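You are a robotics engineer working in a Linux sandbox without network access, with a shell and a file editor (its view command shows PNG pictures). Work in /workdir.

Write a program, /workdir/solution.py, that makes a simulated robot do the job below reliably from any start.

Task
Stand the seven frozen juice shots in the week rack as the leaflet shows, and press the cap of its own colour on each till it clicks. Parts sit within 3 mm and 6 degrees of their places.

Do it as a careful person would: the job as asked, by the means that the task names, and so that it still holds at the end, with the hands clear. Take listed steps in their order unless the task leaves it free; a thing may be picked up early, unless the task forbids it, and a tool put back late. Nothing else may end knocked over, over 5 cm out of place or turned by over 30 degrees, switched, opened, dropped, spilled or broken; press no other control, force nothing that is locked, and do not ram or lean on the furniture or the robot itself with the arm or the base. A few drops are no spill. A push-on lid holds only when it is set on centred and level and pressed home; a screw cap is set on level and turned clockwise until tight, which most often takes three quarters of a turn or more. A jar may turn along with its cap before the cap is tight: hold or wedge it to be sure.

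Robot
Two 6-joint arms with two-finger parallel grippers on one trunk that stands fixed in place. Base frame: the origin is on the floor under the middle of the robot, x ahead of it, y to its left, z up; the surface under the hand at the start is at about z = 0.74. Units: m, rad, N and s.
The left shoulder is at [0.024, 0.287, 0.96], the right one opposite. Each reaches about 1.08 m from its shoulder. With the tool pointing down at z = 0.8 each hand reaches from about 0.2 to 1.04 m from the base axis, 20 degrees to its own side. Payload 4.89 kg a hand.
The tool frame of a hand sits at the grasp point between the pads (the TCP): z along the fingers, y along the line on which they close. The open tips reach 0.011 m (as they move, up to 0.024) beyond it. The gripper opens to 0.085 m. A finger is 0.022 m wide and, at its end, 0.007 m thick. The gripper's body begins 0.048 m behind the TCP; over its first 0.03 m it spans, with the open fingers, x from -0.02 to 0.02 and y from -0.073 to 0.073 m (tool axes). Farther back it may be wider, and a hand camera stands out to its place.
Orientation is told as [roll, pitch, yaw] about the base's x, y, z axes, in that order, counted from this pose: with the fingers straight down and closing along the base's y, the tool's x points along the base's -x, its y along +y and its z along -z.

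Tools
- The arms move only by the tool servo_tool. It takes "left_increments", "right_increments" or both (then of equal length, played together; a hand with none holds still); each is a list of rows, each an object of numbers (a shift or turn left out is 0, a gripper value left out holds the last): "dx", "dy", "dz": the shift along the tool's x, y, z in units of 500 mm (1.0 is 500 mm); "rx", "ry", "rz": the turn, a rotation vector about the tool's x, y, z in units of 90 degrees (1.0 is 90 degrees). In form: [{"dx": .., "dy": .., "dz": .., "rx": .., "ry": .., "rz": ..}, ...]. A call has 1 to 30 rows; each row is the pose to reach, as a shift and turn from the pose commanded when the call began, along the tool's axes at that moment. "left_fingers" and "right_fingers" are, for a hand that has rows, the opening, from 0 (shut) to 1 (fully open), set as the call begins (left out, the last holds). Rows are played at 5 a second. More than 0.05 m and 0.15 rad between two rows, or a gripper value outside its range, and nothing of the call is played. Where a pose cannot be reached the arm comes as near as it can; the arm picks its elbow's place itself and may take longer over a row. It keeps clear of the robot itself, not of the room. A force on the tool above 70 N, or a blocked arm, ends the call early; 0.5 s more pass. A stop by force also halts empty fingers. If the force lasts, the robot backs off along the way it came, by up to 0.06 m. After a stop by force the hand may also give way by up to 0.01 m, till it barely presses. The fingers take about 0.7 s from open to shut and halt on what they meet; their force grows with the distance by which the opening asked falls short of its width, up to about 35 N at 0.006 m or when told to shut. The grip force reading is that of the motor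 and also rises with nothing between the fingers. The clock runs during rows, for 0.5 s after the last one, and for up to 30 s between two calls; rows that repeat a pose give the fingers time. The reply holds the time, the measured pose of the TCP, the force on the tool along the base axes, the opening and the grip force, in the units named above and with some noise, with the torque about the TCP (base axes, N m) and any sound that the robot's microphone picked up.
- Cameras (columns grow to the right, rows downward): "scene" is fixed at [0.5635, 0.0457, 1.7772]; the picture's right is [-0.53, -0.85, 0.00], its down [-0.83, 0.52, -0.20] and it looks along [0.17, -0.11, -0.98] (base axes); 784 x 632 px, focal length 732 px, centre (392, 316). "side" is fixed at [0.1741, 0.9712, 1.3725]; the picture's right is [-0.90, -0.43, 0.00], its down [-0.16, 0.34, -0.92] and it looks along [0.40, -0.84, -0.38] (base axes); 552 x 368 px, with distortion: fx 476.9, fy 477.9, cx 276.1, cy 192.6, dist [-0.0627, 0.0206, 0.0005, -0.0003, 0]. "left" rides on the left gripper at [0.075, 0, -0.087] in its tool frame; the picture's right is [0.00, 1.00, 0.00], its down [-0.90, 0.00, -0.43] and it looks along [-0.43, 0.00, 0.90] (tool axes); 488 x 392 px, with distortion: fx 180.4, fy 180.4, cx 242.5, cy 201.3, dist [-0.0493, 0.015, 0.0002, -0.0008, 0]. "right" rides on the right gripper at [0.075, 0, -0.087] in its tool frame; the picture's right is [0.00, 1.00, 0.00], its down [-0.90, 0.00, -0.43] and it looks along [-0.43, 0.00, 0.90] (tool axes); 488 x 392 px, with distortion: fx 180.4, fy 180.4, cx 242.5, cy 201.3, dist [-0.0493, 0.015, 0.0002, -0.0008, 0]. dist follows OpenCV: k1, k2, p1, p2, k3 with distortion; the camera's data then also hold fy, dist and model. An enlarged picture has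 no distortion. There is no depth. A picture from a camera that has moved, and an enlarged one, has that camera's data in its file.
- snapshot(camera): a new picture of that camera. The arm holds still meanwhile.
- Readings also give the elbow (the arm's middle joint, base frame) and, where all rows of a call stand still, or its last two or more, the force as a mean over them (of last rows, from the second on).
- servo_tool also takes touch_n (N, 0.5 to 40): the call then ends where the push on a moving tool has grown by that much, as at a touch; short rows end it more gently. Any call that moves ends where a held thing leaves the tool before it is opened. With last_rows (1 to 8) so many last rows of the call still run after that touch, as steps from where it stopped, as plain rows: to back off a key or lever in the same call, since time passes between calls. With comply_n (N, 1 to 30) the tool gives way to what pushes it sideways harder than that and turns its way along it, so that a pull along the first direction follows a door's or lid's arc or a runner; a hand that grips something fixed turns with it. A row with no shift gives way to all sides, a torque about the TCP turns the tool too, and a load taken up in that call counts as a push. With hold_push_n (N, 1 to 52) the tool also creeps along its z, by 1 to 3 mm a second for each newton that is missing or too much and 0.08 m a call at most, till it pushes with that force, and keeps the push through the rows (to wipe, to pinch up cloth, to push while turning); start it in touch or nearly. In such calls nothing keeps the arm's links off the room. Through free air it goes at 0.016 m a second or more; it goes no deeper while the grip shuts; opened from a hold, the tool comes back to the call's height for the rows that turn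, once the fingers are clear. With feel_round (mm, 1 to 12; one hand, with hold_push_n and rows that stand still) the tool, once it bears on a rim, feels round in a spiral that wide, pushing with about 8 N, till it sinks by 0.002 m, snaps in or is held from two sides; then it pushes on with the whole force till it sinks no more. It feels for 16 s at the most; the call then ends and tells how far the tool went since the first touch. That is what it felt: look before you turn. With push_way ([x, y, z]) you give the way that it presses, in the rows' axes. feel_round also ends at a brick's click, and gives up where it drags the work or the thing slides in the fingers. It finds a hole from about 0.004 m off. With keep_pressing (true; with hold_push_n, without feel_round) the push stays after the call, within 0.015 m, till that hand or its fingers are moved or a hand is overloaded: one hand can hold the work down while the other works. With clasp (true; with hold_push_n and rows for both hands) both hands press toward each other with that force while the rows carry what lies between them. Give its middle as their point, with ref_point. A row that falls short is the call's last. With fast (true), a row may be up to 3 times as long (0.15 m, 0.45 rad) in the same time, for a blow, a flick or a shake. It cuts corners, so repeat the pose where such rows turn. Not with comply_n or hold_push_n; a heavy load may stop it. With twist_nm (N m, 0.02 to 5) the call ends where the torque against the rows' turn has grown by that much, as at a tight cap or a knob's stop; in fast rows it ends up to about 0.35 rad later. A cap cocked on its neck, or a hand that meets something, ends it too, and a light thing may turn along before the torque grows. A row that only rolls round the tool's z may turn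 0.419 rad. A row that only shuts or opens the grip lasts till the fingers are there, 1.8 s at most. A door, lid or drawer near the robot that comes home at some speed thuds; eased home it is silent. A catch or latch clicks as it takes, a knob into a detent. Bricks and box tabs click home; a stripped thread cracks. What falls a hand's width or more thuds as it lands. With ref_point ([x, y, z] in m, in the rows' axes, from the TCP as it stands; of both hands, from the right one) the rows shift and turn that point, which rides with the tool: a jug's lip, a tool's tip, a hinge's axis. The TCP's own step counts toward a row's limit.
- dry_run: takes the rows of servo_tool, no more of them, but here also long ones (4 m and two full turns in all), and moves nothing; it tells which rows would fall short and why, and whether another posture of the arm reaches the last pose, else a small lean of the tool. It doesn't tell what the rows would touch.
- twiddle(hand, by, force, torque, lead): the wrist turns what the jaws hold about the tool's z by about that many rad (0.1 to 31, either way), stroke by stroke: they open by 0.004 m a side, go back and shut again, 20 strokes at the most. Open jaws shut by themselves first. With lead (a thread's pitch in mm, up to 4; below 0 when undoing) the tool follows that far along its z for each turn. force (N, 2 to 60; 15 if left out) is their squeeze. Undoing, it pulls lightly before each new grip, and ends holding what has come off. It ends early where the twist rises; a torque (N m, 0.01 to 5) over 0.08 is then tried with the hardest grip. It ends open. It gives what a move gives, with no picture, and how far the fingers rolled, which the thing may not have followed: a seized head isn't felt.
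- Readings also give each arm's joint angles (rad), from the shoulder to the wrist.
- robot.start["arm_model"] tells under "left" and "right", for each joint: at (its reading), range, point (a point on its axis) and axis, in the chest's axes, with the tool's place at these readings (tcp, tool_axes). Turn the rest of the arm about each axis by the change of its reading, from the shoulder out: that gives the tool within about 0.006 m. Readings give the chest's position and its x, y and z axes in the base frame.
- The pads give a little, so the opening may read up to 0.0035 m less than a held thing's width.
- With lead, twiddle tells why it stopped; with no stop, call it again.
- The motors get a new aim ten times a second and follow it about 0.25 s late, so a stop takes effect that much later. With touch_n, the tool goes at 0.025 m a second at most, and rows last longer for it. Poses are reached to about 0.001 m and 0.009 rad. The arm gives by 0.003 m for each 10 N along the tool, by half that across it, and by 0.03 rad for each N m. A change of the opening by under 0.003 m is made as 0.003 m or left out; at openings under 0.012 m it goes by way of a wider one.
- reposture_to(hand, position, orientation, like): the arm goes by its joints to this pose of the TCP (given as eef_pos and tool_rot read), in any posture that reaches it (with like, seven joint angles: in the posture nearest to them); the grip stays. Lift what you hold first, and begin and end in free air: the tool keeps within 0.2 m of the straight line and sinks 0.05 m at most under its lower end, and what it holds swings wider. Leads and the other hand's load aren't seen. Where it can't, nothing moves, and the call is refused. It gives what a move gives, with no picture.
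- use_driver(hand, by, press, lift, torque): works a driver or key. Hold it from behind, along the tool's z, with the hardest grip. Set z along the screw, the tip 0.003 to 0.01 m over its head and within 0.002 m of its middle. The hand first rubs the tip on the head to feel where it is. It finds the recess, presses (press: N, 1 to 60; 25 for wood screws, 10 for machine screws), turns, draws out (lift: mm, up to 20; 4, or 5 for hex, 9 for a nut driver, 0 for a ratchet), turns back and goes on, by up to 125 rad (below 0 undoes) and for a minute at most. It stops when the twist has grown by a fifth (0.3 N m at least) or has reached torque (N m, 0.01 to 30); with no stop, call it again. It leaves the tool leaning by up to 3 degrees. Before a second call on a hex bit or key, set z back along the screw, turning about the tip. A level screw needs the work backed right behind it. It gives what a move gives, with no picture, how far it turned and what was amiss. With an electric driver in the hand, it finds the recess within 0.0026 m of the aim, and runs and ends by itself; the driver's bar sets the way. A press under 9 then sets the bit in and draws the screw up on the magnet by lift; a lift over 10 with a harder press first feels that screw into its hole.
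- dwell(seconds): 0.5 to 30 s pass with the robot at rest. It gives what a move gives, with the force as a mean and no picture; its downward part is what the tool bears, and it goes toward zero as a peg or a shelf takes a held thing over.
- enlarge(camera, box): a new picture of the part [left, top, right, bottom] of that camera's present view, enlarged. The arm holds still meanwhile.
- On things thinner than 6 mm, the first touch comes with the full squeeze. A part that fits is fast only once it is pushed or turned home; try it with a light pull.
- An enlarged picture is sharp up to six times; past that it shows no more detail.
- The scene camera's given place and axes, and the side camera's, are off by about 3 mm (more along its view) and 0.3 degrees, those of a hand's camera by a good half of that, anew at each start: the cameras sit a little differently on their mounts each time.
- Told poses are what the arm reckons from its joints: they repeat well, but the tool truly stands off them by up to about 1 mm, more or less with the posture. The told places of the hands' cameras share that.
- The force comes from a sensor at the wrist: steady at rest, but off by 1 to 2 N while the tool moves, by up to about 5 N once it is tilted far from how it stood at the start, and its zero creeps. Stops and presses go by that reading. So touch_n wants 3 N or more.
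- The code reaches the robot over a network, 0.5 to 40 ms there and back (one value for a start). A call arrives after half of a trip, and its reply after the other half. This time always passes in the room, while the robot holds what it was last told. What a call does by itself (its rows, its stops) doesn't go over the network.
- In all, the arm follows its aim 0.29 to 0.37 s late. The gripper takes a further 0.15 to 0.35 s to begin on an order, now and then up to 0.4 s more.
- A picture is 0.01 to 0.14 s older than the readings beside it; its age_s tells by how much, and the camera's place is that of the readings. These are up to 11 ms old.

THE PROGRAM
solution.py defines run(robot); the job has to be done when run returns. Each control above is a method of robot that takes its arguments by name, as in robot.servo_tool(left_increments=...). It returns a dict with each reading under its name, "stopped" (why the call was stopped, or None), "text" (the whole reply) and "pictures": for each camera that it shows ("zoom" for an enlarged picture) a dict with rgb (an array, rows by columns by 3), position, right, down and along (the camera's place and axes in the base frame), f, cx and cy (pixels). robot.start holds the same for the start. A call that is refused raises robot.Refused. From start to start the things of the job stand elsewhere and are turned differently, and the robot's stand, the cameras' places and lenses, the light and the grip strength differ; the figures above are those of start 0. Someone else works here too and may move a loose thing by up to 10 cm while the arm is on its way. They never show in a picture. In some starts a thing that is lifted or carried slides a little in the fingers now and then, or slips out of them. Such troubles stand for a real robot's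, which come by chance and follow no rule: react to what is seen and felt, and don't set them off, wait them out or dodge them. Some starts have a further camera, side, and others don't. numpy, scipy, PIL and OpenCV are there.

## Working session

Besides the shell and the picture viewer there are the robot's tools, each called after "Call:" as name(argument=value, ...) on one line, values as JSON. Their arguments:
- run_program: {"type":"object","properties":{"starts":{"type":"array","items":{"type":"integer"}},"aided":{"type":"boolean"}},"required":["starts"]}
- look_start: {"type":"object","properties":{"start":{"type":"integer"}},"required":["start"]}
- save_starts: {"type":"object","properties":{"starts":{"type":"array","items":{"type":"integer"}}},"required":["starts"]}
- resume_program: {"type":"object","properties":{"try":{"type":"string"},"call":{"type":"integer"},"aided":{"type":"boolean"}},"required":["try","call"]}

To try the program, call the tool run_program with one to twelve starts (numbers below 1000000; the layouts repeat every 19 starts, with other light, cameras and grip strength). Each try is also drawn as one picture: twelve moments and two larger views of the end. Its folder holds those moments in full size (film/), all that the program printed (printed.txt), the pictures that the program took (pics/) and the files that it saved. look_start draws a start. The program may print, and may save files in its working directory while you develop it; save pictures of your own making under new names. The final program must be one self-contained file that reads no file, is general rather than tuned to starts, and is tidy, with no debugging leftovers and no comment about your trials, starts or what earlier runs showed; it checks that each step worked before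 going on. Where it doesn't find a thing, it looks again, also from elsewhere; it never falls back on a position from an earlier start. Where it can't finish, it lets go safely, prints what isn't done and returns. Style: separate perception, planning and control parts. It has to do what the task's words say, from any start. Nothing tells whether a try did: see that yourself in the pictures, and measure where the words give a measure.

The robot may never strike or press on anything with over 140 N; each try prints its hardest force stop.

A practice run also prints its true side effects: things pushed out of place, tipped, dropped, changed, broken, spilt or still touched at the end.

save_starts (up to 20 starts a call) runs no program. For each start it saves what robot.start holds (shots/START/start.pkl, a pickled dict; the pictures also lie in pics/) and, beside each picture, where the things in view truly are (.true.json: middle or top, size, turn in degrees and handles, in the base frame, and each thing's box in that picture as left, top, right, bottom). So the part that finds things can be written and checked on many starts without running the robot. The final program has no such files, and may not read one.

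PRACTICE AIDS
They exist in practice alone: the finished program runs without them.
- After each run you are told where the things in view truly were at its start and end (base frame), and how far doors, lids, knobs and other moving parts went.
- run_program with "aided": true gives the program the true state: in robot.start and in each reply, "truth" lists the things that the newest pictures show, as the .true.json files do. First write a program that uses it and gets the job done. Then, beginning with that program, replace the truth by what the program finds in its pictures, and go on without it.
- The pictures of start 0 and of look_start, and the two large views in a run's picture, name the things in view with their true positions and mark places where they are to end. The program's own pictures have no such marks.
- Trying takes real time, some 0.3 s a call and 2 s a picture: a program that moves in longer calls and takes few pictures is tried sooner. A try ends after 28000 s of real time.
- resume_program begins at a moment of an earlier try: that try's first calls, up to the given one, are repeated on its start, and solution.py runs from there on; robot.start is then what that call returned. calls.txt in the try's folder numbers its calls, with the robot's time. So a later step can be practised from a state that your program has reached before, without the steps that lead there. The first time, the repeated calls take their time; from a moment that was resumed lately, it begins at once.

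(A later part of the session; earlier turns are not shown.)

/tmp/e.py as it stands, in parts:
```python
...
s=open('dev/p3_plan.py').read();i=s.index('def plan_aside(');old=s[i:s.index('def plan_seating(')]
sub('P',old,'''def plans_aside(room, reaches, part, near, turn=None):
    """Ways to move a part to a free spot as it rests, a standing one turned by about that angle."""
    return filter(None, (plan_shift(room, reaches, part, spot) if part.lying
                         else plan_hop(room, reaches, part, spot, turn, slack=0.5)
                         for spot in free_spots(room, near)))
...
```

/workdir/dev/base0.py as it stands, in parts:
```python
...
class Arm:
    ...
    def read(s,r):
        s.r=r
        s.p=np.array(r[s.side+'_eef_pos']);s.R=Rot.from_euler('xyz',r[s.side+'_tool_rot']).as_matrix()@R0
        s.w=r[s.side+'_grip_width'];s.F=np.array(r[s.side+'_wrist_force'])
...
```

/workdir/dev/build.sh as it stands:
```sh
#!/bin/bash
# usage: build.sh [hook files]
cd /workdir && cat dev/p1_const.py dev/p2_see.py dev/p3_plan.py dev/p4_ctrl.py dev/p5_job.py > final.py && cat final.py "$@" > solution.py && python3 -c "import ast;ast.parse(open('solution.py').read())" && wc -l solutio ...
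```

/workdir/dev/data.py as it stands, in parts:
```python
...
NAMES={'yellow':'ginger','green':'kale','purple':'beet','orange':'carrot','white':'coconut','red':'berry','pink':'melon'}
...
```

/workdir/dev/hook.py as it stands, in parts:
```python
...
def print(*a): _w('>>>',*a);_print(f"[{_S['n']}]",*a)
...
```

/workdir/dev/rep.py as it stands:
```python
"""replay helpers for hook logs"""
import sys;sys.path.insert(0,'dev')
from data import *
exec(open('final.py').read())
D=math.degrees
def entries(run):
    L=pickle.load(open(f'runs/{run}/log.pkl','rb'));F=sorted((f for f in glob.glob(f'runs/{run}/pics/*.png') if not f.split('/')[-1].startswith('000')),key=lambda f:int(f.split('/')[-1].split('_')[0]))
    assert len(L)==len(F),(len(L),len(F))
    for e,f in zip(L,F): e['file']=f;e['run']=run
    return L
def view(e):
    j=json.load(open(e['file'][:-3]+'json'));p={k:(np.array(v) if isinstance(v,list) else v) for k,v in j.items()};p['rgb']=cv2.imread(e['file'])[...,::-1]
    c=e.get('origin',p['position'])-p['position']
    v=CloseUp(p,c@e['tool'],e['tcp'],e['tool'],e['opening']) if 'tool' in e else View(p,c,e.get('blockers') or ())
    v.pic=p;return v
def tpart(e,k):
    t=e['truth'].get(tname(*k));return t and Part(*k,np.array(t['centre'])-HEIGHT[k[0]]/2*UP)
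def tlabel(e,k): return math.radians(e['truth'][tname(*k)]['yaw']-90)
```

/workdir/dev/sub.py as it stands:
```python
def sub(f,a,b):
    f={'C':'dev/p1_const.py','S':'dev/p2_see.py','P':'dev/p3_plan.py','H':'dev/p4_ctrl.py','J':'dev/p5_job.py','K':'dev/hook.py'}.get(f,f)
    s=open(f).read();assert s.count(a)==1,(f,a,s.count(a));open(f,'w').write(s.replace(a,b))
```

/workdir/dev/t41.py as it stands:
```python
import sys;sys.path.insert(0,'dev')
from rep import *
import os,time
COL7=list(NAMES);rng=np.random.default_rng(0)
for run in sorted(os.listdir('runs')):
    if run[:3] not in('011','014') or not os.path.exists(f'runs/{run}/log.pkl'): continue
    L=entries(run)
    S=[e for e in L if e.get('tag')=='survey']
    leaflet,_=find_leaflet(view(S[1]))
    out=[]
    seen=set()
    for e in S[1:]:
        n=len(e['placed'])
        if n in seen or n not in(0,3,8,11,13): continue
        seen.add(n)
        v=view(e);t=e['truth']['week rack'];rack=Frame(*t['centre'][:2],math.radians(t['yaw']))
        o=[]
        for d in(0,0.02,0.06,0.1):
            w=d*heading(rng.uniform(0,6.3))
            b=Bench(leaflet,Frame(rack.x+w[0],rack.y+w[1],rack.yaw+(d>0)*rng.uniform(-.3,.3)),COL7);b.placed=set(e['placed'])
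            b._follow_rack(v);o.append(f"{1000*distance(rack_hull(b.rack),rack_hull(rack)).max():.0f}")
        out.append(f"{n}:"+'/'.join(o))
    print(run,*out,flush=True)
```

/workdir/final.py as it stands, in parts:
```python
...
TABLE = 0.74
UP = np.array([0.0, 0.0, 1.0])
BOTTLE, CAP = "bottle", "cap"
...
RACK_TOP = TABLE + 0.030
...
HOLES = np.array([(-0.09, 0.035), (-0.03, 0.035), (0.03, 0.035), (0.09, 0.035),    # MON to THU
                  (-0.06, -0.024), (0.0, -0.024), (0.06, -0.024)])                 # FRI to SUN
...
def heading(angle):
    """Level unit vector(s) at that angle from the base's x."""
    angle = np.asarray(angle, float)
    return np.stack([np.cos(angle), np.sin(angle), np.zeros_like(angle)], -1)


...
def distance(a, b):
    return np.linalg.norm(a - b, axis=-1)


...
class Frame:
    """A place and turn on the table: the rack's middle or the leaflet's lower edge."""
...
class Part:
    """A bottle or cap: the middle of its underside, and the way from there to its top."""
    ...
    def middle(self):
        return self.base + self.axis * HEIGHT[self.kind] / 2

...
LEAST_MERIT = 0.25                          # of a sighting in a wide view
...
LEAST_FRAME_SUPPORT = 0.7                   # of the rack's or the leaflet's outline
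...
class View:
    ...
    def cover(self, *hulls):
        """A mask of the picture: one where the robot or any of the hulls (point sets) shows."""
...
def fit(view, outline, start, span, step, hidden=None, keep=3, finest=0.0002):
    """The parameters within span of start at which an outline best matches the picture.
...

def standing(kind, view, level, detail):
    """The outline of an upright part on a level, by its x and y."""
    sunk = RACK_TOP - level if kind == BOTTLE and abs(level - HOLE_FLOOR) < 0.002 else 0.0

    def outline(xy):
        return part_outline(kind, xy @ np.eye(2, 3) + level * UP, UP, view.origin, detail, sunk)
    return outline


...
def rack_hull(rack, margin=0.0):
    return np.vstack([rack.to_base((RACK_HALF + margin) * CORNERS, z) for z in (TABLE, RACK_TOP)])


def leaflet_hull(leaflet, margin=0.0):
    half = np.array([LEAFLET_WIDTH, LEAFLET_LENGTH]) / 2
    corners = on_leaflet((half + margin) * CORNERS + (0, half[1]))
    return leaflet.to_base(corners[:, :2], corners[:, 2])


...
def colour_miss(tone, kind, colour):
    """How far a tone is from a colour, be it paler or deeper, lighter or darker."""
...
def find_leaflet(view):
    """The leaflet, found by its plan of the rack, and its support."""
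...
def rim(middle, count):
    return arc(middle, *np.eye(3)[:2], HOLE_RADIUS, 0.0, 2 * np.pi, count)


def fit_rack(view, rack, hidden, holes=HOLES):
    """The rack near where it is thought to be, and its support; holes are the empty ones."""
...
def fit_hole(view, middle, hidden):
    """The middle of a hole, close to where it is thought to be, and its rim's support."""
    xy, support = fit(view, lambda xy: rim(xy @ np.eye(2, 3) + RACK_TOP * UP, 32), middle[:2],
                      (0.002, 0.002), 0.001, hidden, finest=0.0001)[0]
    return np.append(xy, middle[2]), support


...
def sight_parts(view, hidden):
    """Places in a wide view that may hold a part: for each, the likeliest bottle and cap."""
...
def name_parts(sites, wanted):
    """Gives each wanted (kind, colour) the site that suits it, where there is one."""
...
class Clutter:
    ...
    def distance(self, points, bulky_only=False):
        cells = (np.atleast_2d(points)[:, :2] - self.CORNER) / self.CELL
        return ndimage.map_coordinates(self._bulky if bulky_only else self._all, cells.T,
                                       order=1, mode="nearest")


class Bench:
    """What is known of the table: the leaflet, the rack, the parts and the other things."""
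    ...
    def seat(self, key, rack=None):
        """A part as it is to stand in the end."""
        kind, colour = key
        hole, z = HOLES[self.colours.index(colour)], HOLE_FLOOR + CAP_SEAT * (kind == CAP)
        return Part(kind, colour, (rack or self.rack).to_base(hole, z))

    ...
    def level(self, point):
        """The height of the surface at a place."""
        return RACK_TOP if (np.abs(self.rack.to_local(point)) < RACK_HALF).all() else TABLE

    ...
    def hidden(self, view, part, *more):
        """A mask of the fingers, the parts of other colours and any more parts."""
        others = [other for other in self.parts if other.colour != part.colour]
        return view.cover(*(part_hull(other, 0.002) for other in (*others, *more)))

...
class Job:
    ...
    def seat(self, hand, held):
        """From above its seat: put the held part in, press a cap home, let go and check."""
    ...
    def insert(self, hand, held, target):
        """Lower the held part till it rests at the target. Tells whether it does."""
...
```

```bash
cd /workdir; awk -F'[][]' '($2>=28 && $2<=75)||($2>=131 && $2<=185)||($2>=240 && $2<=272)' runs/016_start35/trace.txt | sed -e 's/standing/st/g' -e 's/lying/ly/g' | cut -c1-165 | grep -v "orient" | head -90
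```

```text
[30] >>> yellow bottle: it slipped out of the fingers
[32]   survey MISSING yellow bottle
[32] yellow bottle t=114
[34]   recognise yellow bottle 0.055  AXIS [-0.34 -0.94  0.  ] err(-1.2 -3.0 -2.5) TILT70
[36]   confirm 0.005 ly 0.51 d(-3.5 0.2 0.0) err(-0.1 -4.2 -2.5) TILT70
[36]  hop right tilt 48>-42 yaw 77>100 cost 3.2 seat False
[38]   confirm 0.012 ly 0.38 d(-21.2 -10.9 0.0) err(-13.7 -16.2 -2.5) TILT70
[38] >>> yellow bottle: it was moved
[40] yellow bottle t=150
[42]   recognise yellow bottle 0.02  AXIS [-0.35 -0.94  0.  ] err(-2.4 -5.5 -2.5) TILT70
[44]   confirm 0.005 ly 0.52 d(-2.7 3.3 0.0) err(-0.2 -3.7 -2.5) TILT70
[44]  hop left tilt -32>58 yaw -103>-95 cost 3.5 seat False
[47]   confirm 0.012 ly 0.49 d(6.4 -2.8 0.0) err(-1.9 -3.7 -2.5) TILT70
[51]   confirm 0.005 ly 0.46 d(1.9 0.0 0.0) err(-1.8 -2.8 -2.5) TILT70
[55]    lower 0.1150 4.0 touch [0.6816 0.0712 0.8065]
[55]  put_back
[58]    lower 0.0846 4.0 touch [0.7951 0.0058 0.8045]
[59]   set_down dz (0.1 0.1 5.4)
[59] >>> yellow bottle: something is in the way of setting it down
[62] yellow bottle t=213
[65]   recognise yellow bottle 0.02  AXIS [-0.26 -0.97  0.  ] err(-0.6 -0.3 0.5) TILT89
[67]   confirm 0.005 ly 0.71 d(0.0 0.2 0.0) err(-0.6 -0.1 0.5) TILT89
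[67]  hop left tilt 40>-50 yaw 75>70 cost 3.6 seat False
[71]   confirm 0.012 ly 0.61 d(-0.4 0.1 0.0) err(-1.2 0.1 0.5) TILT89
[133] >>> purple bottle: it slipped out of the fingers
[135]   survey OFF purple bottleerr(-79.5 366.5 -6.0) TILT90
[135] purple bottle t=372
[137]   recognise purple bottle 0.02  AXIS [0.99 0.11 0.  ] err(-86.7 388.5 -29.5) TILT90
[139]   confirm 0.005 ly 0.31 NONE
[141]   recognise purple bottle 0.055  AXIS [0.98 0.21 0.  ] err(0.2 -0.6 0.5) TILT90
[143]   confirm 0.005 ly 0.61 d(-0.2 0.3 0.0) err(0.0 -0.5 0.5) TILT90
[143]  make_room
[147]  touch_top [ 0.8876 -0.0338  0.8292] 0.8304742398809617
[153]   survey OFF purple bottleerr(-261.5 190.0 -7.0) TILT83
[153] purple bottle t=425
[155]   recognise purple bottle 0.02 st 0.24 ly 0.28 NONE
[158]   recognise purple bottle 0.055  AXIS [0.97 0.23 0.  ] err(-0.8 -0.3 -0.5) TILT83
[160]   confirm 0.005 ly 0.51 d(2.6 -12.4 0.0) err(0.7 -8.6 -0.5) TILT83
[160]  hop right tilt 42>42 yaw 19>120 cost 2.0 seat False
[162]   confirm 0.012 ly 0.48 d(6.8 13.8 0.0) err(8.6 1.4 -0.5) TILT83
[162] >>> purple bottle: it was moved
[165]   survey OFF purple bottleerr(-77.5 367.5 -7.0) TILT83
[165] purple bottle t=460
[167]   recognise purple bottle 0.02 st 0.29 ly 0.37 NONE
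[169]   recognise purple bottle 0.055 ly 0.60 st 0.48 ly 0.55 st 0.40 err(52.0 -2.9 -7.0) TILT83 lab 50 doubt 4
[173]   confirm 0.005 st 0.33 NONE
[175]   recognise purple bottle 0.055  AXIS [ 0.09 -1.   -0.  ] err(-29.2 -11.2 -0.5) TILT83
[177]   confirm 0.005 ly 0.40 d(13.4 5.1 0.0) err(-26.3 -5.6 -0.5) TILT83
[177]  hop right tilt 48>-42 yaw 80>145 cost 3.4 seat False
[179]   confirm 0.012 ly 0.42 d(4.1 11.5 0.0) err(-29.8 8.0 -0.5) TILT83
[179] >>> purple bottle: it was moved
[181]   survey OFF purple bottleerr(-261.5 190.0 -7.0) TILT83
[181] orange bottle t=512
[183]   recognise orange bottle 0.02 st 0.68 ly 0.37 err(-0.2 -1.1 0.0) lab 0 doubt 2
[183]  hop right tilt 0>0 yaw 65>-1 cost 0.0 seat True
[185]   confirm 0.012 st 0.66 d(-0.2 -0.2 0.0) err(-0.4 -1.3 0.0) lab 0 doubt 2
[241]   confirm 0.005 st 0.63 d(-0.6 -0.2 0.0) err(-0.2 0.1 0.0) lab -1 doubt 1
[244]   survey OFF purple bottleerr(-78.5 367.0 -7.0) TILT83
[244] purple bottle t=641
[247]   recognise purple bottle 0.02 st 0.30 ly 0.38 NONE
[249]   recognise purple bottle 0.055 ly 0.57 st 0.41 st 0.41 st 0.33 err(9.5 -31.7 -7.0) TILT83 lab 30 doubt 9
[254]   confirm 0.005 st 0.32 NONE
[256]   recognise purple bottle 0.055 st 0.50 ly 0.47 st 0.43 st 0.41 NONE
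[258]   recognise purple bottle 0.055 st 0.46 ly 0.55 st 0.47 ly 0.49 NONE
[260]   recognise purple bottle 0.055 ly 0.60 st 0.49 ly 0.52 st 0.33 NONE
[262]   recognise purple bottle 0.055 st 0.46 ly 0.53 st 0.47 ly 0.54 NONE
[264]   recognise purple bottle 0.055 ly 0.47 st 0.43 ly 0.46 st 0.37 NONE
[266]   recognise purple bottle 0.055 st 0.39 ly 0.45 NONE
[268]   recognise purple bottle 0.055 st 0.37 ly 0.48 NONE
[270]   recognise purple bottle 0.055 st 0.45 ly 0.44 st 0.36 ly 0.47 NONE
[270] >>> purple bottle: it was not found
```

```bash
cd /workdir; cat > dev/t44.py <<'E'
import sys;sys.path.insert(0,'dev')
from rep import *
import os
COL7=list(NAMES);R=[]
for run in sorted(os.listdir('runs')):
    if run[:3] not in('011','014','015','016') or not os.path.exists(f'runs/{run}/log.pkl'): continue
    L=entries(run);S=[e for e in L if e.get('tag')=='survey' and 'tool' not in e]
    e=S[1];v=view(e);leaflet,_=find_leaflet(v);t=e['truth']['week rack'];rack=Frame(*t['centre'][:2],math.radians(t['yaw']))
    sites=[s for _,s in sight_parts(v,v.cover(leaflet_hull(leaflet,0.005),rack_hull(rack,0.003)))]
    worst=(-9,);used=set();low=9
    for k in itertools.product((BOTTLE,CAP),COL7):
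        p=tpart(e,k);j=[j for j,s in enumerate(sites) if k[0] in s and distance(s[k[0]][1].base,p.base)<0.008]
        if not j: print(run,'no site',k);continue
        used.add(j[0]);m,_,tone=sites[j[0]][k[0]];c={c:1.5*colour_miss(tone,k[0],c) for c in COL7};o=min((x for x in c if x!=k[1]),key=c.get)
        worst=max(worst,(round(c[k[1]]-c[o],2),k,o));low=min(low,m-c[k[1]])
    false=max((m-1.5*colour_miss(tone,kind,c),kind,c) for j,s in enumerate(sites) if j not in used for kind,(m,_,tone) in s.items() for c in COL7)
    print(run,worst,f'low {low:.2f} false {false[0]:.2f}',*false[1:],flush=True)
E
python3 dev/t44.py | sed -e 's/np.float..//g'
```

```text
011_start1 ((-0.21), ('bottle', 'pink'), 'red') low 0.61 false 0.37 bottle red
011_start10 ((0.02), ('bottle', 'pink'), 'red') low 0.35 false 0.26 bottle red
011_start11 ((-0.14), ('bottle', 'pink'), 'red') low 0.57 false 0.28 bottle purple
011_start12 ((0.15), ('bottle', 'pink'), 'red') low 0.44 false 0.33 bottle purple
011_start15 ((-0.11), ('bottle', 'pink'), 'red') low 0.53 false 0.38 bottle pink
011_start2 ((-0.1), ('bottle', 'red'), 'pink') low 0.55 false 0.25 bottle white
011_start3 ((-0.17), ('bottle', 'pink'), 'red') low 0.54 false 0.35 bottle purple
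011_start5 ((-0.15), ('bottle', 'pink'), 'red') low 0.54 false 0.31 bottle white
011_start6 ((0.04), ('bottle', 'pink'), 'red') low 0.41 false 0.35 bottle green
011_start7 ((-0.16), ('bottle', 'pink'), 'red') low 0.51 false 0.30 bottle red
011_start8 ((-0.09), ('bottle', 'pink'), 'red') low 0.48 false 0.31 bottle green
011_start9 ((-0.12), ('bottle', 'pink'), 'red') low 0.49 false 0.37 cap white
014_start13 ((-0.15), ('bottle', 'pink'), 'red') low 0.56 false 0.23 bottle purple
014_start14 ((-0.15), ('bottle', 'pink'), 'red') low 0.57 false 0.30 bottle white
014_start16 no site ('bottle', 'white')
014_start16 ((-0.11), ('bottle', 'pink'), 'red') low 0.60 false 0.29 bottle green
014_start18 ((-0.06), ('bottle', 'pink'), 'red') low 0.57 false 0.25 bottle purple
014_start5 ((-0.15), ('bottle', 'pink'), 'red') low 0.54 false 0.27 bottle purple
014_start9 ((-0.13), ('bottle', 'pink'), 'red') low 0.49 false 0.47 cap white
015_start100 ((-0.03), ('bottle', 'pink'), 'red') low 0.54 false 0.36 bottle purple
015_start101 ((-0.15), ('bottle', 'pink'), 'red') low 0.54 false 0.31 bottle purple
015_start102 ((-0.16), ('bottle', 'pink'), 'red') low 0.49 false 0.33 bottle red
015_start103 ((-0.03), ('bottle', 'pink'), 'red') low 0.49 false 0.32 bottle purple
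015_start104 ((-0.15), ('bottle', 'pink'), 'red') low 0.53 false 0.32 bottle purple
015_start105 ((-0.14), ('bottle', 'pink'), 'red') low 0.60 false 0.28 bottle red
015_start106 ((-0.15), ('bottle', 'pink'), 'red') low 0.51 false 0.35 bottle purple
015_start107 ((-0.09), ('bottle', 'pink'), 'red') low 0.59 false 0.34 bottle white
015_start108 ((-0.15), ('bottle', 'pink'), 'red') low 0.55 false 0.36 bottle white
015_start109 ((-0.15), ('bottle', 'pink'), 'red') low 0.56 false 0.49 cap white
015_start110 ((-0.11), ('bottle', 'white'), 'pink') low 0.45 false 0.31 bottle purple
015_start111 ((0.01), ('bottle', 'white'), 'green') low 0.29 false 0.26 bottle red
016_start19 ((0.04), ('bottle', 'pink'), 'red') low 0.45 false 0.32 bottle green
016_start20 no site ('bottle', 'yellow')
016_start20 ((-0.07), ('bottle', 'pink'), 'red') low 0.58 false 0.35 bottle white
016_start21 no site ('bottle', 'yellow')
016_start21 ((-0.1), ('bottle', 'pink'), 'red') low 0.55 false 0.34 bottle purple
016_start22 no site ('bottle', 'yellow')
016_start22 no site ('bottle', 'white')
016_start22 no site ('bottle', 'red')
016_start22 no site ('cap', 'purple')
016_start22 ((-0.18), ('bottle', 'pink'), 'red') low 0.59 false 0.75 cap purple
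016_start23 ((-0.02), ('bottle', 'pink'), 'red') low 0.47 false 0.43 bottle white
016_start35 ((-0.13), ('bottle', 'pink'), 'red') low 0.50 false 0.29 bottle purple
016_start36 no site ('bottle', 'yellow')
016_start36 no site ('bottle', 'green')
016_start36 no site ('cap', 'green')
016_start36 no site ('cap', 'purple')
016_start36 no site ('cap', 'orange')
016_start36 no site ('cap', 'white')
016_start36 no site ('cap', 'pink')
016_start36 ((-0.15), ('bottle', 'pink'), 'red') low 0.57 false 0.79 cap green
016_start56 ((-0.16), ('bottle', 'pink'), 'red') low 0.61 false 0.32 bottle red
```

```bash
cd /workdir; grep -n -E "survey|white bottle" runs/014_start16/trace.txt | cut -c1-170 | head -24; grep -c survey runs/015_*/trace.txt | tr '\n' ' '; grep -h survey runs/015_*/trace.txt | cut -c1-120 | sort | uniq | head -30
```

```text
3:[5]   survey OFF white bottleerr(-7.0 0.5 0.0)
5:[9]   survey OFF white bottleerr(-7.5 -3.0 0.0)
17:[37]   survey OFF white bottleerr(-7.5 -3.0 0.0)
27:[61]   survey OFF white bottleerr(-7.5 -3.0 0.0)
39:[89]   survey OFF white bottleerr(-7.5 -3.0 0.0)
48:[109]   survey OFF white bottleerr(-7.5 -3.0 0.0)
55:[122]   survey OFF white bottleerr(-7.5 -3.0 0.0) MISSING yellow cap
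66:[139]   survey OFF white bottleerr(-7.5 -3.0 0.0)
77:[157]   survey OFF white bottleerr(-7.5 -3.0 0.0)
87:[181]   survey OFF white bottleerr(-7.5 -3.0 0.0)
97:[202]   survey OFF white bottleerr(-7.5 -3.0 0.0)
105:[218]   survey OFF white bottleerr(-7.5 -3.0 0.0)
115:[243]   survey OFF white bottleerr(-7.5 -3.0 0.0)
123:[257]   survey OFF white bottleerr(-7.5 -3.0 0.0)
131:[272]   survey OFF white bottleerr(-7.5 -3.0 0.0)
141:[294]   survey OFF white bottleerr(-7.5 -3.0 0.0)
142:[294] white bottle t=654
143:[297]   recognise white bottle 0.02 standing 0.46 lying 0.30 err(-0.8 -0.9 0.0) lab -28 doubt 89
158:[335]   survey MISSING red bottle
195:[424]   survey RACK OFF Frame(x=np.float64(0.8921875), y=np.float64(-0.034375), yaw=np.float64(-0.05874999999999986)) {'name': 'week rack', 'centre': [0.834, -0.016, 
202:[441]   survey MISSING red cap RACK OFF Frame(x=np.float64(0.8921875), y=np.float64(-0.034375), yaw=np.float64(-0.05874999999999986)) {'name': 'week rack', 'centre': 
214:[463]   survey MISSING red cap RACK OFF Frame(x=np.float64(0.8921875), y=np.float64(-0.034375), yaw=np.float64(-0.05874999999999986)) {'name': 'week rack', 'centre': 
222:[480]   survey MISSING red cap RACK OFF Frame(x=np.float64(0.8921875), y=np.float64(-0.034375), yaw=np.float64(-0.05874999999999986)) {'name': 'week rack', 'centre': 
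230:[496]   survey MISSING red cap RACK OFF Frame(x=np.float64(0.8921875), y=np.float64(-0.034375), yaw=np.float64(-0.05874999999999986)) {'name': 'week rack', 'centre': 
runs/015_start100/trace.txt:1 runs/015_start101/trace.txt:2 runs/015_start102/trace.txt:5 runs/015_start103/trace.txt:1 runs/015_start104/trace.txt:1 runs/015_start105/trace.txt:1 runs/015_start106/trace.txt:0 runs/015_start107/trace.txt:0 runs/015_start108/trace.txt:1 runs/015_start109/trace.txt:0 runs/015_start110/trace.txt:0 runs/015_start111/trace.txt:1 [218]   survey MISSING orange cap
[278]   survey RACK OFF Frame(x=np.float64(0.7568032450736634), y=np.float64(-0.0467760186725106), yaw=np.float64(-1.580
[301]   survey RACK OFF Frame(x=np.float64(0.7568032450736634), y=np.float64(-0.0467760186725106), yaw=np.float64(-1.580
[322]   survey RACK OFF Frame(x=np.float64(0.7568032450736634), y=np.float64(-0.0467760186725106), yaw=np.float64(-1.580
[343]   survey RACK OFF Frame(x=np.float64(0.7568032450736634), y=np.float64(-0.0467760186725106), yaw=np.float64(-1.580
[5]   survey OFF white bottleerr(-8.0 0.5 0.0)
[5]   survey OFF yellow bottleerr(-11.0 -6.5 0.0) OFF green bottleerr(-9.5 -6.0 0.0) OFF purple bottleerr(-9.5 -5.5 0.0)
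[5]   survey OFF yellow bottleerr(-2.0 -8.0 0.0) OFF green bottleerr(-2.0 -9.0 0.0) OFF purple bottleerr(-3.5 -8.5 0.0) 
[5]   survey OFF yellow bottleerr(10.5 1.5 0.0) OFF green bottleerr(10.0 1.0 0.0) OFF purple bottleerr(8.0 5.0 0.0) OFF 
[5]   survey OFF yellow caperr(-2.0 7.5 0.0) RACK OFF Frame(x=np.float64(0.9004375), y=np.float64(-0.10731249999999999),
[5]   survey RACK OFF Frame(x=np.float64(0.7588750000000001), y=np.float64(-0.043312500000000004), yaw=np.float64(-1.584
[5]   survey RACK OFF Frame(x=np.float64(0.7823125000000001), y=np.float64(-0.0245625), yaw=np.float64(-1.55749999999999
[5]   survey RACK OFF Frame(x=np.float64(0.8085), y=np.float64(-0.07718750000000002), yaw=np.float64(-1.4349999999999998
```

```bash
cd /workdir; awk -F'[][]' '$2>=254 && $2<=300' runs/015_start102/trace.txt | cut -c1-150; grep -h " held " runs/01[1456]_*/trace.txt | grep rack | python3 -c "
import sys,re,numpy as np
R=[]
for l in sys.stdin:
    m=re.search(r'held ([\d.]+) rack ([\d.]+) hole ([\d.]+).*seat err\((\S+) (\S+)\) REL\((\S+) (\S+)\)',l)
    if m: R.append(list(map(float,m.groups())))
R=np.array(R);print(len(R));p=lambda x:np.round(np.percentile(x,[0,1,5,50,95,99,100]),2)
print('held',p(R[:,0]));print('rack',p(R[:,1]));print('hole',p(R[:,2]));print('seat',p(np.hypot(R[:,3],R[:,4])));print('rel',p(np.hypot(R[:,5],R[:,6])))"
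```

```text
[255]   confirm 0.005 standing 0.72 d(0.6 -0.6 0.0) err(-0.6 0.6 0.0) lab -4 doubt 4
[257]   confirm 0.006 standing 0.72 d(0.0 -0.6 0.0) err(-0.6 0.1 0.0) lab -2 doubt 2
[259] pink bottle t=678
[261]   recognise pink bottle 0.02 standing 0.62 lying 0.31 err(-0.1 -0.2 0.0) lab -2 doubt 2
[261]  hop left tilt 10>10 yaw -90>30 cost 0.7 seat True
[263]   confirm 0.012 standing 0.61 d(-0.6 -0.2 0.0) err(-0.6 -0.4 0.0) lab -2 doubt 1
[266]   confirm 0.005 standing 0.56 d(-0.2 0.2 0.0) err(-0.8 -0.2 0.0) lab -2 doubt 0
[270]   held held 0.66 rack 0.58 hole 0.80 err(-0.9 -0.3 0.4) lab -2 seat err(-1.9 1.4) REL(-1.0 1.7)
[272]   insert True miss (-0.5 -0.2 -0.1)
[276]   confirm 0.005 standing 0.60 d(1.5 1.3 0.0) err(0.6 0.7 0.0) lab -1 doubt 1
[278]   survey RACK OFF Frame(x=np.float64(0.7568032450736634), y=np.float64(-0.0467760186725106), yaw=np.float64(-1.5806930156518129)) {'name': 'week
[278] white cap t=727
[280]   recognise white cap 0.02 standing 0.70 lying 0.41 bore 0.11 err(0.9 0.3 0.0)
[280]  hop right tilt 0>0 yaw 25>25 cost 0.7 seat True
[282]   confirm 0.012 standing 0.73 d(-0.2 0.0 0.0) err(0.8 0.3 0.0)
[287]   confirm 0.005 standing 0.64 d(0.4 0.2 0.0) err(1.1 0.5 0.0)
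[292]   held held 0.71 standing 0.70 err(1.1 0.0 -0.3) seat err(1.5 -0.1) REL(0.4 -0.1)
[294]   insert True miss (0.4 0.1 -0.9)
[295]    !  ['heard: snap'] F [-2.4, -0.8, 17.5] [0.7402, 0.0129, 0.8444]
[299]   confirm 0.005 standing 0.71 d(-2.4 -0.8 0.0) err(0.1 0.1 0.0)
264
held [0.45 0.57 0.6  0.66 0.72 0.74 0.76]
rack [0.57 0.61 0.69 0.78 0.86 0.88 0.89]
hole [0.62 0.71 0.8  0.86 0.88 0.89 0.89]
seat [0.   0.06 0.15 0.97 2.11 2.58 3.06]
rel [ 0.1   0.13  0.22  0.71  1.43 11.43 30.03]
```

```bash
cd /workdir; cat > dev/t45.py <<'E'
import sys;sys.path.insert(0,'dev')
from rep import *
import os
COL7=list(NAMES);R=[];rng=np.random.default_rng(0)
def hole(v,m,h,span):
    xy,s=fit(v,lambda xy: rim(xy@np.eye(2,3)+RACK_TOP*UP,32),m[:2],(span,span),0.001,h,finest=0.0001)[0];return xy,s
for run in sorted(os.listdir('runs')):
    if run[:3] not in('011','014','015') or not os.path.exists(f'runs/{run}/log.pkl'): continue
    L=entries(run);sv=None
    for e in L:
        if e.get('tag')=='survey': sv=e
        if e.get('tag')!='held' or e['part'][0]!=BOTTLE: continue
        v=view(e);t=e['truth']['week rack'];true=Frame(*t['centre'][:2],math.radians(t['yaw']));b=Bench(None,Frame(*sv['rack']),COL7);b.placed=sv['placed']
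        held=Part(*e['part']);b.loose={k:Part(*p) for k,p in sv['loose'].items() if k!=held.key};h=b.hidden(v,held,held)
        g=b.seat(held.key,true).base[:2];m0=b.seat(held.key).base
        if distance(g,m0[:2])>0.02: continue
        empty=HOLES[[(BOTTLE,c) not in b.placed for c in COL7]]
        r,s=fit_rack(v,b.rack,h);r2,s2=fit_rack(v,b.rack,h,empty)
        x,hs=hole(v,m0+0.004*heading(rng.uniform(0,7)),h,0.006)
        R.append((len(empty),s,1000*distance(b.seat(held.key,r).base[:2],g),s2,1000*distance(b.seat(held.key,r2).base[:2],g),hs,1000*distance(x,g),1000*distance(m0[:2],g),1000*distance(rack_hull(r),rack_hull(true)).max()))
R=np.array(R);np.set_printoptions(precision=2,suppress=True,linewidth=150);print(len(R));print(np.percentile(R,[0,1,5,50,95,99,100],0));print(R[np.argsort(R[:,1])[:12]]);print(R[np.argsort(-R[:,8])[:6]])
E
python3 dev/t45.py
```

```text
207
[[1.   0.57 0.03 0.57 0.03 0.75 0.05 0.01 0.09]
 [1.   0.59 0.11 0.59 0.11 0.78 0.06 0.11 0.32]
 [1.   0.69 0.25 0.69 0.25 0.81 0.17 0.29 0.53]
 [4.   0.79 0.99 0.79 0.99 0.86 0.98 0.98 1.6 ]
 [7.   0.86 2.32 0.86 2.32 0.88 2.06 2.01 3.18]
 [7.   0.88 3.41 0.88 3.41 0.89 2.56 2.72 5.6 ]
 [7.   0.89 5.97 0.89 5.97 0.89 2.93 2.79 6.95]]
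[[3.   0.57 3.45 0.57 3.45 0.79 1.21 1.83 4.39]
 [1.   0.57 4.53 0.57 4.53 0.87 1.37 1.19 5.68]
 [1.   0.58 5.97 0.58 5.97 0.86 1.79 1.7  6.7 ]
 [1.   0.63 2.52 0.63 2.52 0.85 1.6  1.96 6.95]
 [1.   0.63 0.24 0.63 0.24 0.83 0.23 0.74 1.11]
 [1.   0.65 2.8  0.65 2.8  0.82 2.93 1.95 3.11]
 [2.   0.66 0.63 0.66 0.63 0.83 0.45 0.94 3.19]
 [7.   0.67 1.06 0.67 1.06 0.85 1.07 0.8  1.71]
 [1.   0.68 0.42 0.68 0.42 0.85 0.81 1.66 0.64]
 [3.   0.68 2.35 0.68 2.35 0.81 2.15 2.05 2.68]
 [1.   0.69 1.61 0.69 1.61 0.88 1.47 1.53 1.76]
 [1.   0.7  1.25 0.7  1.25 0.88 1.24 1.23 1.44]]
[[1.   0.63 2.52 0.63 2.52 0.85 1.6  1.96 6.95]
 [1.   0.58 5.97 0.58 5.97 0.86 1.79 1.7  6.7 ]
 [1.   0.57 4.53 0.57 4.53 0.87 1.37 1.19 5.68]
 [3.   0.57 3.45 0.57 3.45 0.79 1.21 1.83 4.39]
 [1.   0.8  2.01 0.8  2.01 0.8  1.97 0.49 4.15]
 [6.   0.86 2.17 0.86 2.17 0.86 2.14 1.6  3.83]]
```

```bash
cd /workdir; python3 - <<'E'
import sys;sys.path.insert(0,'dev')
from sub import sub
sub('S','''        rack, support = fit_rack(view, self.rack, hidden)
        if support < 0.55:
            return None
        self.rack = rack
        hole, support = fit_hole(view, self.seat(held.key).base, hidden)
        return hole if support > 0.55 else None
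''','''        rack, support = fit_rack(view, self.rack, hidden)
        if support > LEAST_FRAME_SUPPORT:
            self.rack = rack
        hole, support = fit_hole(view, self.seat(held.key).base, hidden)
        return hole if support > LEAST_HOLE_SUPPORT else None
''')
sub('S',"(0.002, 0.002), 0.001, hidden, finest=0.0001)[0]\n    return np.append(xy, middle[2]), support","(0.006, 0.006), 0.001, hidden, finest=0.0001)[0]\n    return np.append(xy, middle[2]), support")
sub('S','''MOVED_RACK_SUPPORT = 0.75                   # of the rack's outline at a new place
''','''MOVED_RACK_SUPPORT = 0.75                   # of the rack's outline at a new place
LEAST_HOLE_SUPPORT = 0.66                   # of the rim of an empty hole
''')
sub('S','''def fit_rack(view, rack, hidden, holes=HOLES):
    """The rack near where it is thought to be, and its support; holes are the empty ones."""''','''def fit_rack(view, rack, hidden):
    """The rack near where it is thought to be, and its support."""''')
sub('S',"round(0.14 / spacing)) for hole in holes]","round(0.14 / spacing)) for hole in HOLES]")
sub('S',"view.cover(leaflet, *seated), empty)","view.cover(leaflet, *seated))")
sub('S','''        empty = HOLES[[(BOTTLE, colour) not in self.placed for colour in self.colours]]
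''','')
sub('S','''def name_parts(sites, wanted):
    """Gives each wanted (kind, colour) the site that suits it, where there is one."""
    costs = np.full((len(wanted), len(sites) + len(wanted)), -LEAST_MERIT)
    for (i, (kind, colour)), (j, site) in itertools.product(enumerate(wanted), enumerate(sites)):
        merit, _, tone = site.get(kind, (-1.0, None, np.zeros(3)))
        costs[i, j] = 1.5 * colour_miss(tone, kind, colour) - merit
    return [replace(sites[j][wanted[i][0]][1], colour=wanted[i][1])
            for i, j in zip(*optimize.linear_sum_assignment(costs)) if j < len(sites)]
''','''def name_parts(sites, wanted, known):
    """Gives each wanted (kind, colour) the site that suits it, where there is one.

    The known parts, by their keys, rather keep their names, and are given as they are known.
    """
    costs, parts = np.full((len(wanted), len(sites) + len(wanted)), -LEAST_MERIT), {}
    for (i, key), (j, site) in itertools.product(enumerate(wanted), enumerate(sites)):
        if key[0] in site:
            merit, part, tone = site[key[0]]
            stays = key in known and distance(known[key].base, part.base) < 0.01
            costs[i, j] = 1.5 * colour_miss(tone, *key) - merit - 0.25 * stays
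            parts[i, j] = known[key] if stays else replace(part, colour=key[1])
    return [parts[pair] for pair in zip(*optimize.linear_sum_assignment(costs)) if pair in parts]
''')
sub('S','''        for part in name_parts(sites, [key for key in self.keys if key not in self.placed]):
            before = self.loose.get(part.key)
            if before is None or distance(before.base, part.base) > 0.008:
                self.loose[part.key] = part
            self.last_seen.setdefault(part.key, part.foot)
''','''        wanted = [key for key in self.keys if key not in self.placed]
        for part in name_parts(sites, wanted, self.loose):
            self.loose[part.key] = part
            self.last_seen.setdefault(part.key, part.foot)
''')
E
dev/build.sh dev/hook.py; python3 dev/t41.py | head -8
```

```text
2098 solution.py
011_start1 0:0/2/2/2 3:0/2/2/2 8:0/2/2/2 11:0/2/2/2 13:0/2/2/2
011_start10 0:0/1/1/1 3:0/1/1/1 8:0/1/1/1 11:0/1/1/1 13:0/1/1/1
011_start11 0:0/3/3/3 3:0/2/2/2 8:0/3/3/3 11:0/3/3/3 13:0/3/3/3
011_start12 0:0/1/2/2 3:0/2/2/2 8:0/2/2/2 11:0/2/2/2 13:0/2/2/2
011_start15 0:0/1/1/1 3:0/1/1/1 8:0/1/1/1 11:0/1/1/1 13:0/1/1/1
011_start2 0:0/2/2/2 3:0/2/2/2 8:0/2/2/2 11:0/2/2/2 13:0/2/2/2
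011_start3 0:0/3/3/3 3:0/3/3/3 8:0/3/3/3 11:0/3/3/3 13:0/3/3/3
011_start5 0:0/2/2/2Traceback (most recent call last):
  File "/workdir/dev/t41.py", line 23, in <module>
    print(run,*out,flush=True)
    ~~~~~^^^^^^^^^^^^^^^^^^^^^
BrokenPipeError: [Errno 32] Broken pipe
Exception ignored on flushing sys.stdout:
BrokenPipeError: [Errno 32] Broken pipe
```

```bash
cd /workdir; python3 - <<'E'
import sys;sys.path.insert(0,'dev')
from sub import sub
sub('S',"distance(known[key].base, part.base) < 0.01","distance(known[key].foot, part.foot) < 0.01")
sub('S','''        wanted = [key for key in self.keys if key not in self.placed]
''','''        elusive = {key for key, part in self.loose.items()      # only a close view shows these
                   if part.lying or self.level(part.foot) > TABLE}
        wanted = [key for key in self.keys if key not in self.placed | elusive]
''')
E
dev/build.sh dev/hook.py; awk -F'[][]' '($2>=336 && $2<=420)||($2>=578 && $2<=610)' runs/016_start35/trace.txt | sed -e 's/standing/st/g' -e 's/lying/ly/g' | cut -c1-165 | grep -v -E "orient|OFF purple" | head -70;  awk -F'[][]' '($2>=494 && $2<=530)' runs/016_start23/trace.txt | sed -e 's/standing/st/g' -e 's/lying/ly/g' | cut -c1-165 | grep -v orient;  awk -F'[][]' '($2>=378 && $2<=395)' runs/016_start36/trace.txt | cut -c1-165; awk -F'[][]' '($2>=40 && $2<=90)' runs/016_start36/trace.txt | cut -c1-165 | tail -14
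```

```text
2100 solution.py
[338] >>> green cap: it slipped out of the fingers
[340] green cap t=929
[342]   recognise green cap 0.055  AXIS [ 0.75 -0.66 -0.  ] err(-3.3 6.1 7.0)
[344]   confirm 0.005 ly 0.48 NONE
[346]   recognise green cap 0.055 st 0.46 ly 0.60 st 0.53 ly 0.50 NONE
[348]   recognise green cap 0.055 st 0.47 ly 0.52 st 0.54 ly 0.51 NONE
[350]   recognise green cap 0.055 st 0.52 ly 0.68 st 0.53 ly 0.60 NONE
[352]   recognise green cap 0.055 st 0.44 ly 0.66 st 0.52 ly 0.50 NONE
[354]   recognise green cap 0.055 st 0.41 ly 0.47 st 0.41 ly 0.42 NONE
[356]   recognise green cap 0.055 st 0.21 ly 0.23 NONE
[358]   recognise green cap 0.055 st 0.53 ly 0.58 st 0.53 ly 0.55 NONE
[358] >>> green cap: it was not found
[360] orange cap t=989
[362]   recognise orange cap 0.02 st 0.68 ly 0.43 bore 0.14 err(0.1 0.1 0.0)
[362]  hop right tilt 0>0 yaw 25>25 cost 0.7 seat True
[365]   confirm 0.012 st 0.72 d(-0.2 -0.2 0.0) err(-0.1 -0.1 0.0)
[368]   confirm 0.005 st 0.67 d(-0.2 0.4 0.0) err(-0.3 0.3 0.0)
[372]   held held 0.65 st 0.75 err(-1.0 0.3 -0.1) seat err(-0.2 0.1) REL(0.9 -0.1)
[374]   insert True miss (-0.1 -0.2 -1.0)
[375]    !  ['heard: snap'] F [-3.1, -1.6, 18.5] [0.8654, -0.1062, 0.8436]
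[379]   confirm 0.005 st 0.72 d(-0.9 -0.2 0.0) err(-0.1 -0.1 0.0)
[382] green cap t=1026
[385]   recognise green cap 0.055  AXIS [-0.73 -0.68 -0.  ] err(1.5 1.1 7.0)
[387]   confirm 0.005 ly 0.54 d(-7.0 -8.4 0.0) err(-5.1 -7.6 7.0)
[387]  make_room
[391]    lower 0.0674 5.0 free [0.8331 0.042  0.8187]
[391] >>> green cap: the finger tips did not meet it
[394] green cap t=1050
[396]   recognise green cap 0.02 st 0.71 ly 0.52 bore 0.16 err(0.2 -1.3 0.0)
[396]  hop left tilt 26>26 yaw 0>-15 cost 2.9 seat True
[399]   confirm 0.012 st 0.70 d(0.2 0.9 0.0) err(0.4 -0.3 0.0)
[403]   confirm 0.005 st 0.64 d(1.3 -0.4 0.0) err(1.7 -0.7 0.0)
[408]   held held 0.73 st 0.70 err(1.7 -1.4 -0.6) seat err(0.3 -0.3) REL(-1.4 1.1)
[413]   insert True miss (-1.1 0.0 -0.6)
[414]    !  ['heard: snap'] F [0.1, 1.2, 16.5] [0.8599, 0.0153, 0.8439]
[418]   confirm 0.005 st 0.71 d(-1.1 0.4 0.0) err(0.2 0.0 0.0)
[420] white bottle t=1093
[578]   recognise red cap 0.055 st 0.41 ly 0.45 st 0.41 ly 0.47 NONE
[580]   recognise red cap 0.055 st 0.29 ly 0.45 NONE
[580] >>> red cap: it was not found
[582] pink cap t=1386
[584]   recognise pink cap 0.02 st 0.65 ly 0.41 bore 0.15 err(-0.2 -0.2 0.0)
[584]  hop right tilt 0>0 yaw 45>40 cost 0.8 seat True
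[586]   confirm 0.012 st 0.64 d(0.0 -0.8 0.0) err(-0.2 -0.9 0.0)
[588]   confirm 0.005 st 0.60 d(0.2 0.4 0.0) err(0.0 -0.6 0.0)
[592]   held held 0.65 st 0.70 err(-0.1 -0.4 -0.8) seat err(0.3 0.1) REL(0.4 0.6)
[595]   insert True miss (0.4 0.0 -0.6)
[596]    !  ['heard: snap'] F [-0.9, -1.7, 17.7] [0.8045, -0.0745, 0.8406]
[600]   confirm 0.005 st 0.61 d(-1.1 -0.4 0.0) err(-0.8 -1.2 0.0)
[602] red cap t=1431
[604]   recognise red cap 0.055  AXIS [ 0.73  0.68 -0.  ] err(608.5 -113.1 731.0)
[606]   confirm 0.005 ly 0.50 d(-5.3 3.2 0.0) err(604.8 -112.3 731.0)
[606]  make_room
[606] >>> red cap: there is no room for the finger tips
[608] red cap t=1455
[610]   recognise red cap 0.02 st 0.50 ly 0.50 st 0.51 NONE
[496] >>> white cap: it slipped out of the fingers
[498]   survey MISSING white cap
[498] white cap t=1096
[500]   recognise white cap 0.055  AXIS [-0. -0. -1.] err(-0.5 0.6 0.0) TILT180
[502]   confirm 0.005 st 0.80 d(0.0 -0.2 0.0) err(-0.5 0.4 0.0) TILT180
[502]  hop left tilt 50>-40 yaw 0>-65 cost 3.2 seat False
[505]   confirm 0.012 st 0.78 d(1.5 0.0 0.0) err(1.0 0.4 0.0) TILT180
[509]   confirm 0.005 st 0.44 NONE
[509] >>> white cap: it is not where it should be
[512] white cap t=1124
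[514]   recognise white cap 0.02  AXIS [-0. -0. -1.] err(-0.5 0.6 0.0) TILT180
[514]  hop right tilt 50>-40 yaw 0>90 cost 3.3 seat False
[516]   confirm 0.012 st 0.80 d(-0.6 -0.2 0.0) err(-1.1 0.4 0.0) TILT180
[518]   confirm 0.005 st 0.41 NONE
[518] >>> white cap: it is not where it should be
[521] white cap t=1143
[523]   recognise white cap 0.02  AXIS [-0. -0. -1.] err(-0.3 0.2 0.0) TILT180
[523]  hop right tilt -50>40 yaw -180>65 cost 3.9 seat False
[526]   confirm 0.012 st 0.85 d(-0.7 -0.2 0.0) err(-1.1 0.0 0.0) TILT180
[530]   confirm 0.005 st 0.86 d(0.8 0.0 0.0) err(-0.3 0.0 0.0) TILT180
[378]   insert True miss (0.3 -0.3 -1.4)
[382]   confirm 0.005 standing 0.57 d(-0.2 -0.8 0.0) err(1.0 -1.0 0.0) lab 1 doubt 1
[384]   survey OFF white caperr(3.0 8.0 0.0) OFF red caperr(3.5 6.5 0.0) OFF pink caperr(3.0 9.5 0.0) RACK OFF Frame(x=np.float64(0.8134375), y=np.float64(-0.012625)
[384] white cap t=906
[386]   recognise white cap 0.02 standing 0.69 lying 0.41 bore 0.11 err(0.4 0.3 0.0)
[386]  make_room
[388]    ~~MOVED white bottle cap [0.661, -0.1, 0.748] -> [0.633, -0.03, 0.748] tilt 0 yaw 47.0 33.0
[388]    lower 0.1110 5.0 free [ 0.6613 -0.0985  0.7753]
[388] >>> white cap: the finger tips did not meet it
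[391]   survey OFF white caperr(5.0 6.0 0.0) OFF red caperr(3.5 6.5 0.0) OFF pink caperr(3.0 9.5 0.0) RACK OFF Frame(x=np.float64(0.8134375), y=np.float64(-0.012625)
[391] white cap t=930
[393]   recognise white cap 0.02 standing 0.70 lying 0.40 bore 0.08 err(0.7 -0.2 0.0)
[393]  hop right tilt 0>0 yaw 35>35 cost 0.7 seat True
[395]   confirm 0.012 standing 0.70 d(-0.2 0.0 0.0) err(0.5 -0.2 0.0)
[62] green bottle t=199
[64]   recognise green bottle 0.02 standing 0.67 lying 0.36 err(1.1 -0.5 0.0) lab -40 doubt 84
[66]   confirm 0.006 standing 0.66 d(-1.3 0.6 0.0) err(-0.2 0.1 0.0) lab -0 doubt 2
[66]  hop right tilt 10>10 yaw -70>61 cost 0.4 seat True
[69]   confirm 0.012 standing 0.65 d(0.0 -0.8 0.0) err(-0.2 -0.7 0.0) lab -1 doubt 1
[72]   confirm 0.005 standing 0.58 d(0.4 -0.9 0.0) err(0.1 -1.6 0.0) lab -0 doubt 0
[77]   held held 0.65 rack 0.81 hole 0.85 err(0.4 -0.2 1.0) lab -0 seat err(0.9 0.1) REL(0.5 0.3)
[80]   insert True miss (0.3 -0.1 -0.8)
[84]   confirm 0.005 standing 0.67 d(0.4 0.4 0.0) err(1.3 0.5 0.0) lab 0 doubt 1
[86]   survey OFF white bottleerr(4.0 6.0 0.0) OFF yellow caperr(4.0 6.5 0.0) OFF green caperr(4.0 7.5 0.0) OFF purple caperr(2.0 10.0 0.0) OFF orange caperr(2.5 8.0
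[86] purple bottle t=254
[88]   recognise purple bottle 0.02 standing 0.77 lying 0.40 err(-0.4 0.5 0.0) lab 62 doubt 84
[90]   confirm 0.006 standing 0.73 d(2.1 -0.6 0.0) err(1.6 -0.1 0.0) lab -1 doubt 1
[90]  hop left tilt 10>10 yaw 30>-65 cost 0.3 seat True
```

```bash
cd /workdir; grep -h -B1 "not where it should be" runs/01[0-6]_*/trace.txt | grep -v '^--' | paste - - | sed -e 's/  */ /g' | cut -c1-110 | awk '{print $3,$4,$5,$9,$10}' | sort | tr '\n' ';'; echo; python3 - <<'E'
import re,glob,numpy as np
E=[]
for f in glob.glob('/workdir/runs/01[456]_*/trace.txt'):
    L=open(f).read().splitlines()
    for i,l in enumerate(L):
        if 'insert True' in l:
            last=None
            for m in L[i+1:i+6]:
                if ' t=' in m: break
                x=re.search(r'confirm.*lab (-?\d+) doubt (\d+)',m)
                if x: last=(int(x[1]),int(x[2]),f[14:26],m[:6])
            if last: E.append(last)
a=np.array([abs(e[0]) for e in E]);print(len(a),np.bincount(a));print([e for e in E if abs(e[0])>=3 or e[1]>3])
E
```

```text
0.005 lying 0.21 red bottle:;0.005 lying 0.22 pink bottle:;0.005 lying 0.24 pink bottle:;0.005 lying 0.26 red bottle:;0.005 lying 0.27 pink bottle:;0.005 lying 0.28 pink bottle:;0.005 standing 0.00 red cap;0.005 standing 0.15 yellow cap:;0.005 standing 0.17 yellow cap:;0.005 standing 0.19 orange cap:;0.005 standing 0.21 purple cap:;0.005 standing 0.21 purple cap:;0.005 standing 0.21 red cap:;0.005 standing 0.21 yellow cap:;0.005 standing 0.23 purple cap:;0.005 standing 0.23 red cap:;0.005 standing 0.23 yellow cap:;0.005 standing 0.24 purple cap;0.005 standing 0.24 red cap:;0.005 standing 0.24 yellow cap:;0.005 standing 0.25 yellow cap:;0.005 standing 0.26 pink cap;0.005 standing 0.26 yellow cap:;0.005 standing 0.41 white cap:;0.005 standing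 0.44 white cap:;0.005 standing 0.47 green cap:;0.005 standing 0.47 green cap:;0.005 standing 0.47 green cap:;0.005 standing 0.48 green cap:;0.005 standing 0.48 green cap:;0.005 standing 0.48 green cap:;0.005 standing 0.49 green cap:;0.005 standing 0.49 pink cap:;0.005 standing 0.50 green cap:;
183 [72 74 35  1  0  0  0  0  0  0  0  0  0  0  0  0  1]
[(-3, 2, '015_start100', '[285] '), (-16, 3, '016_start19/', '[36]  ')]
```

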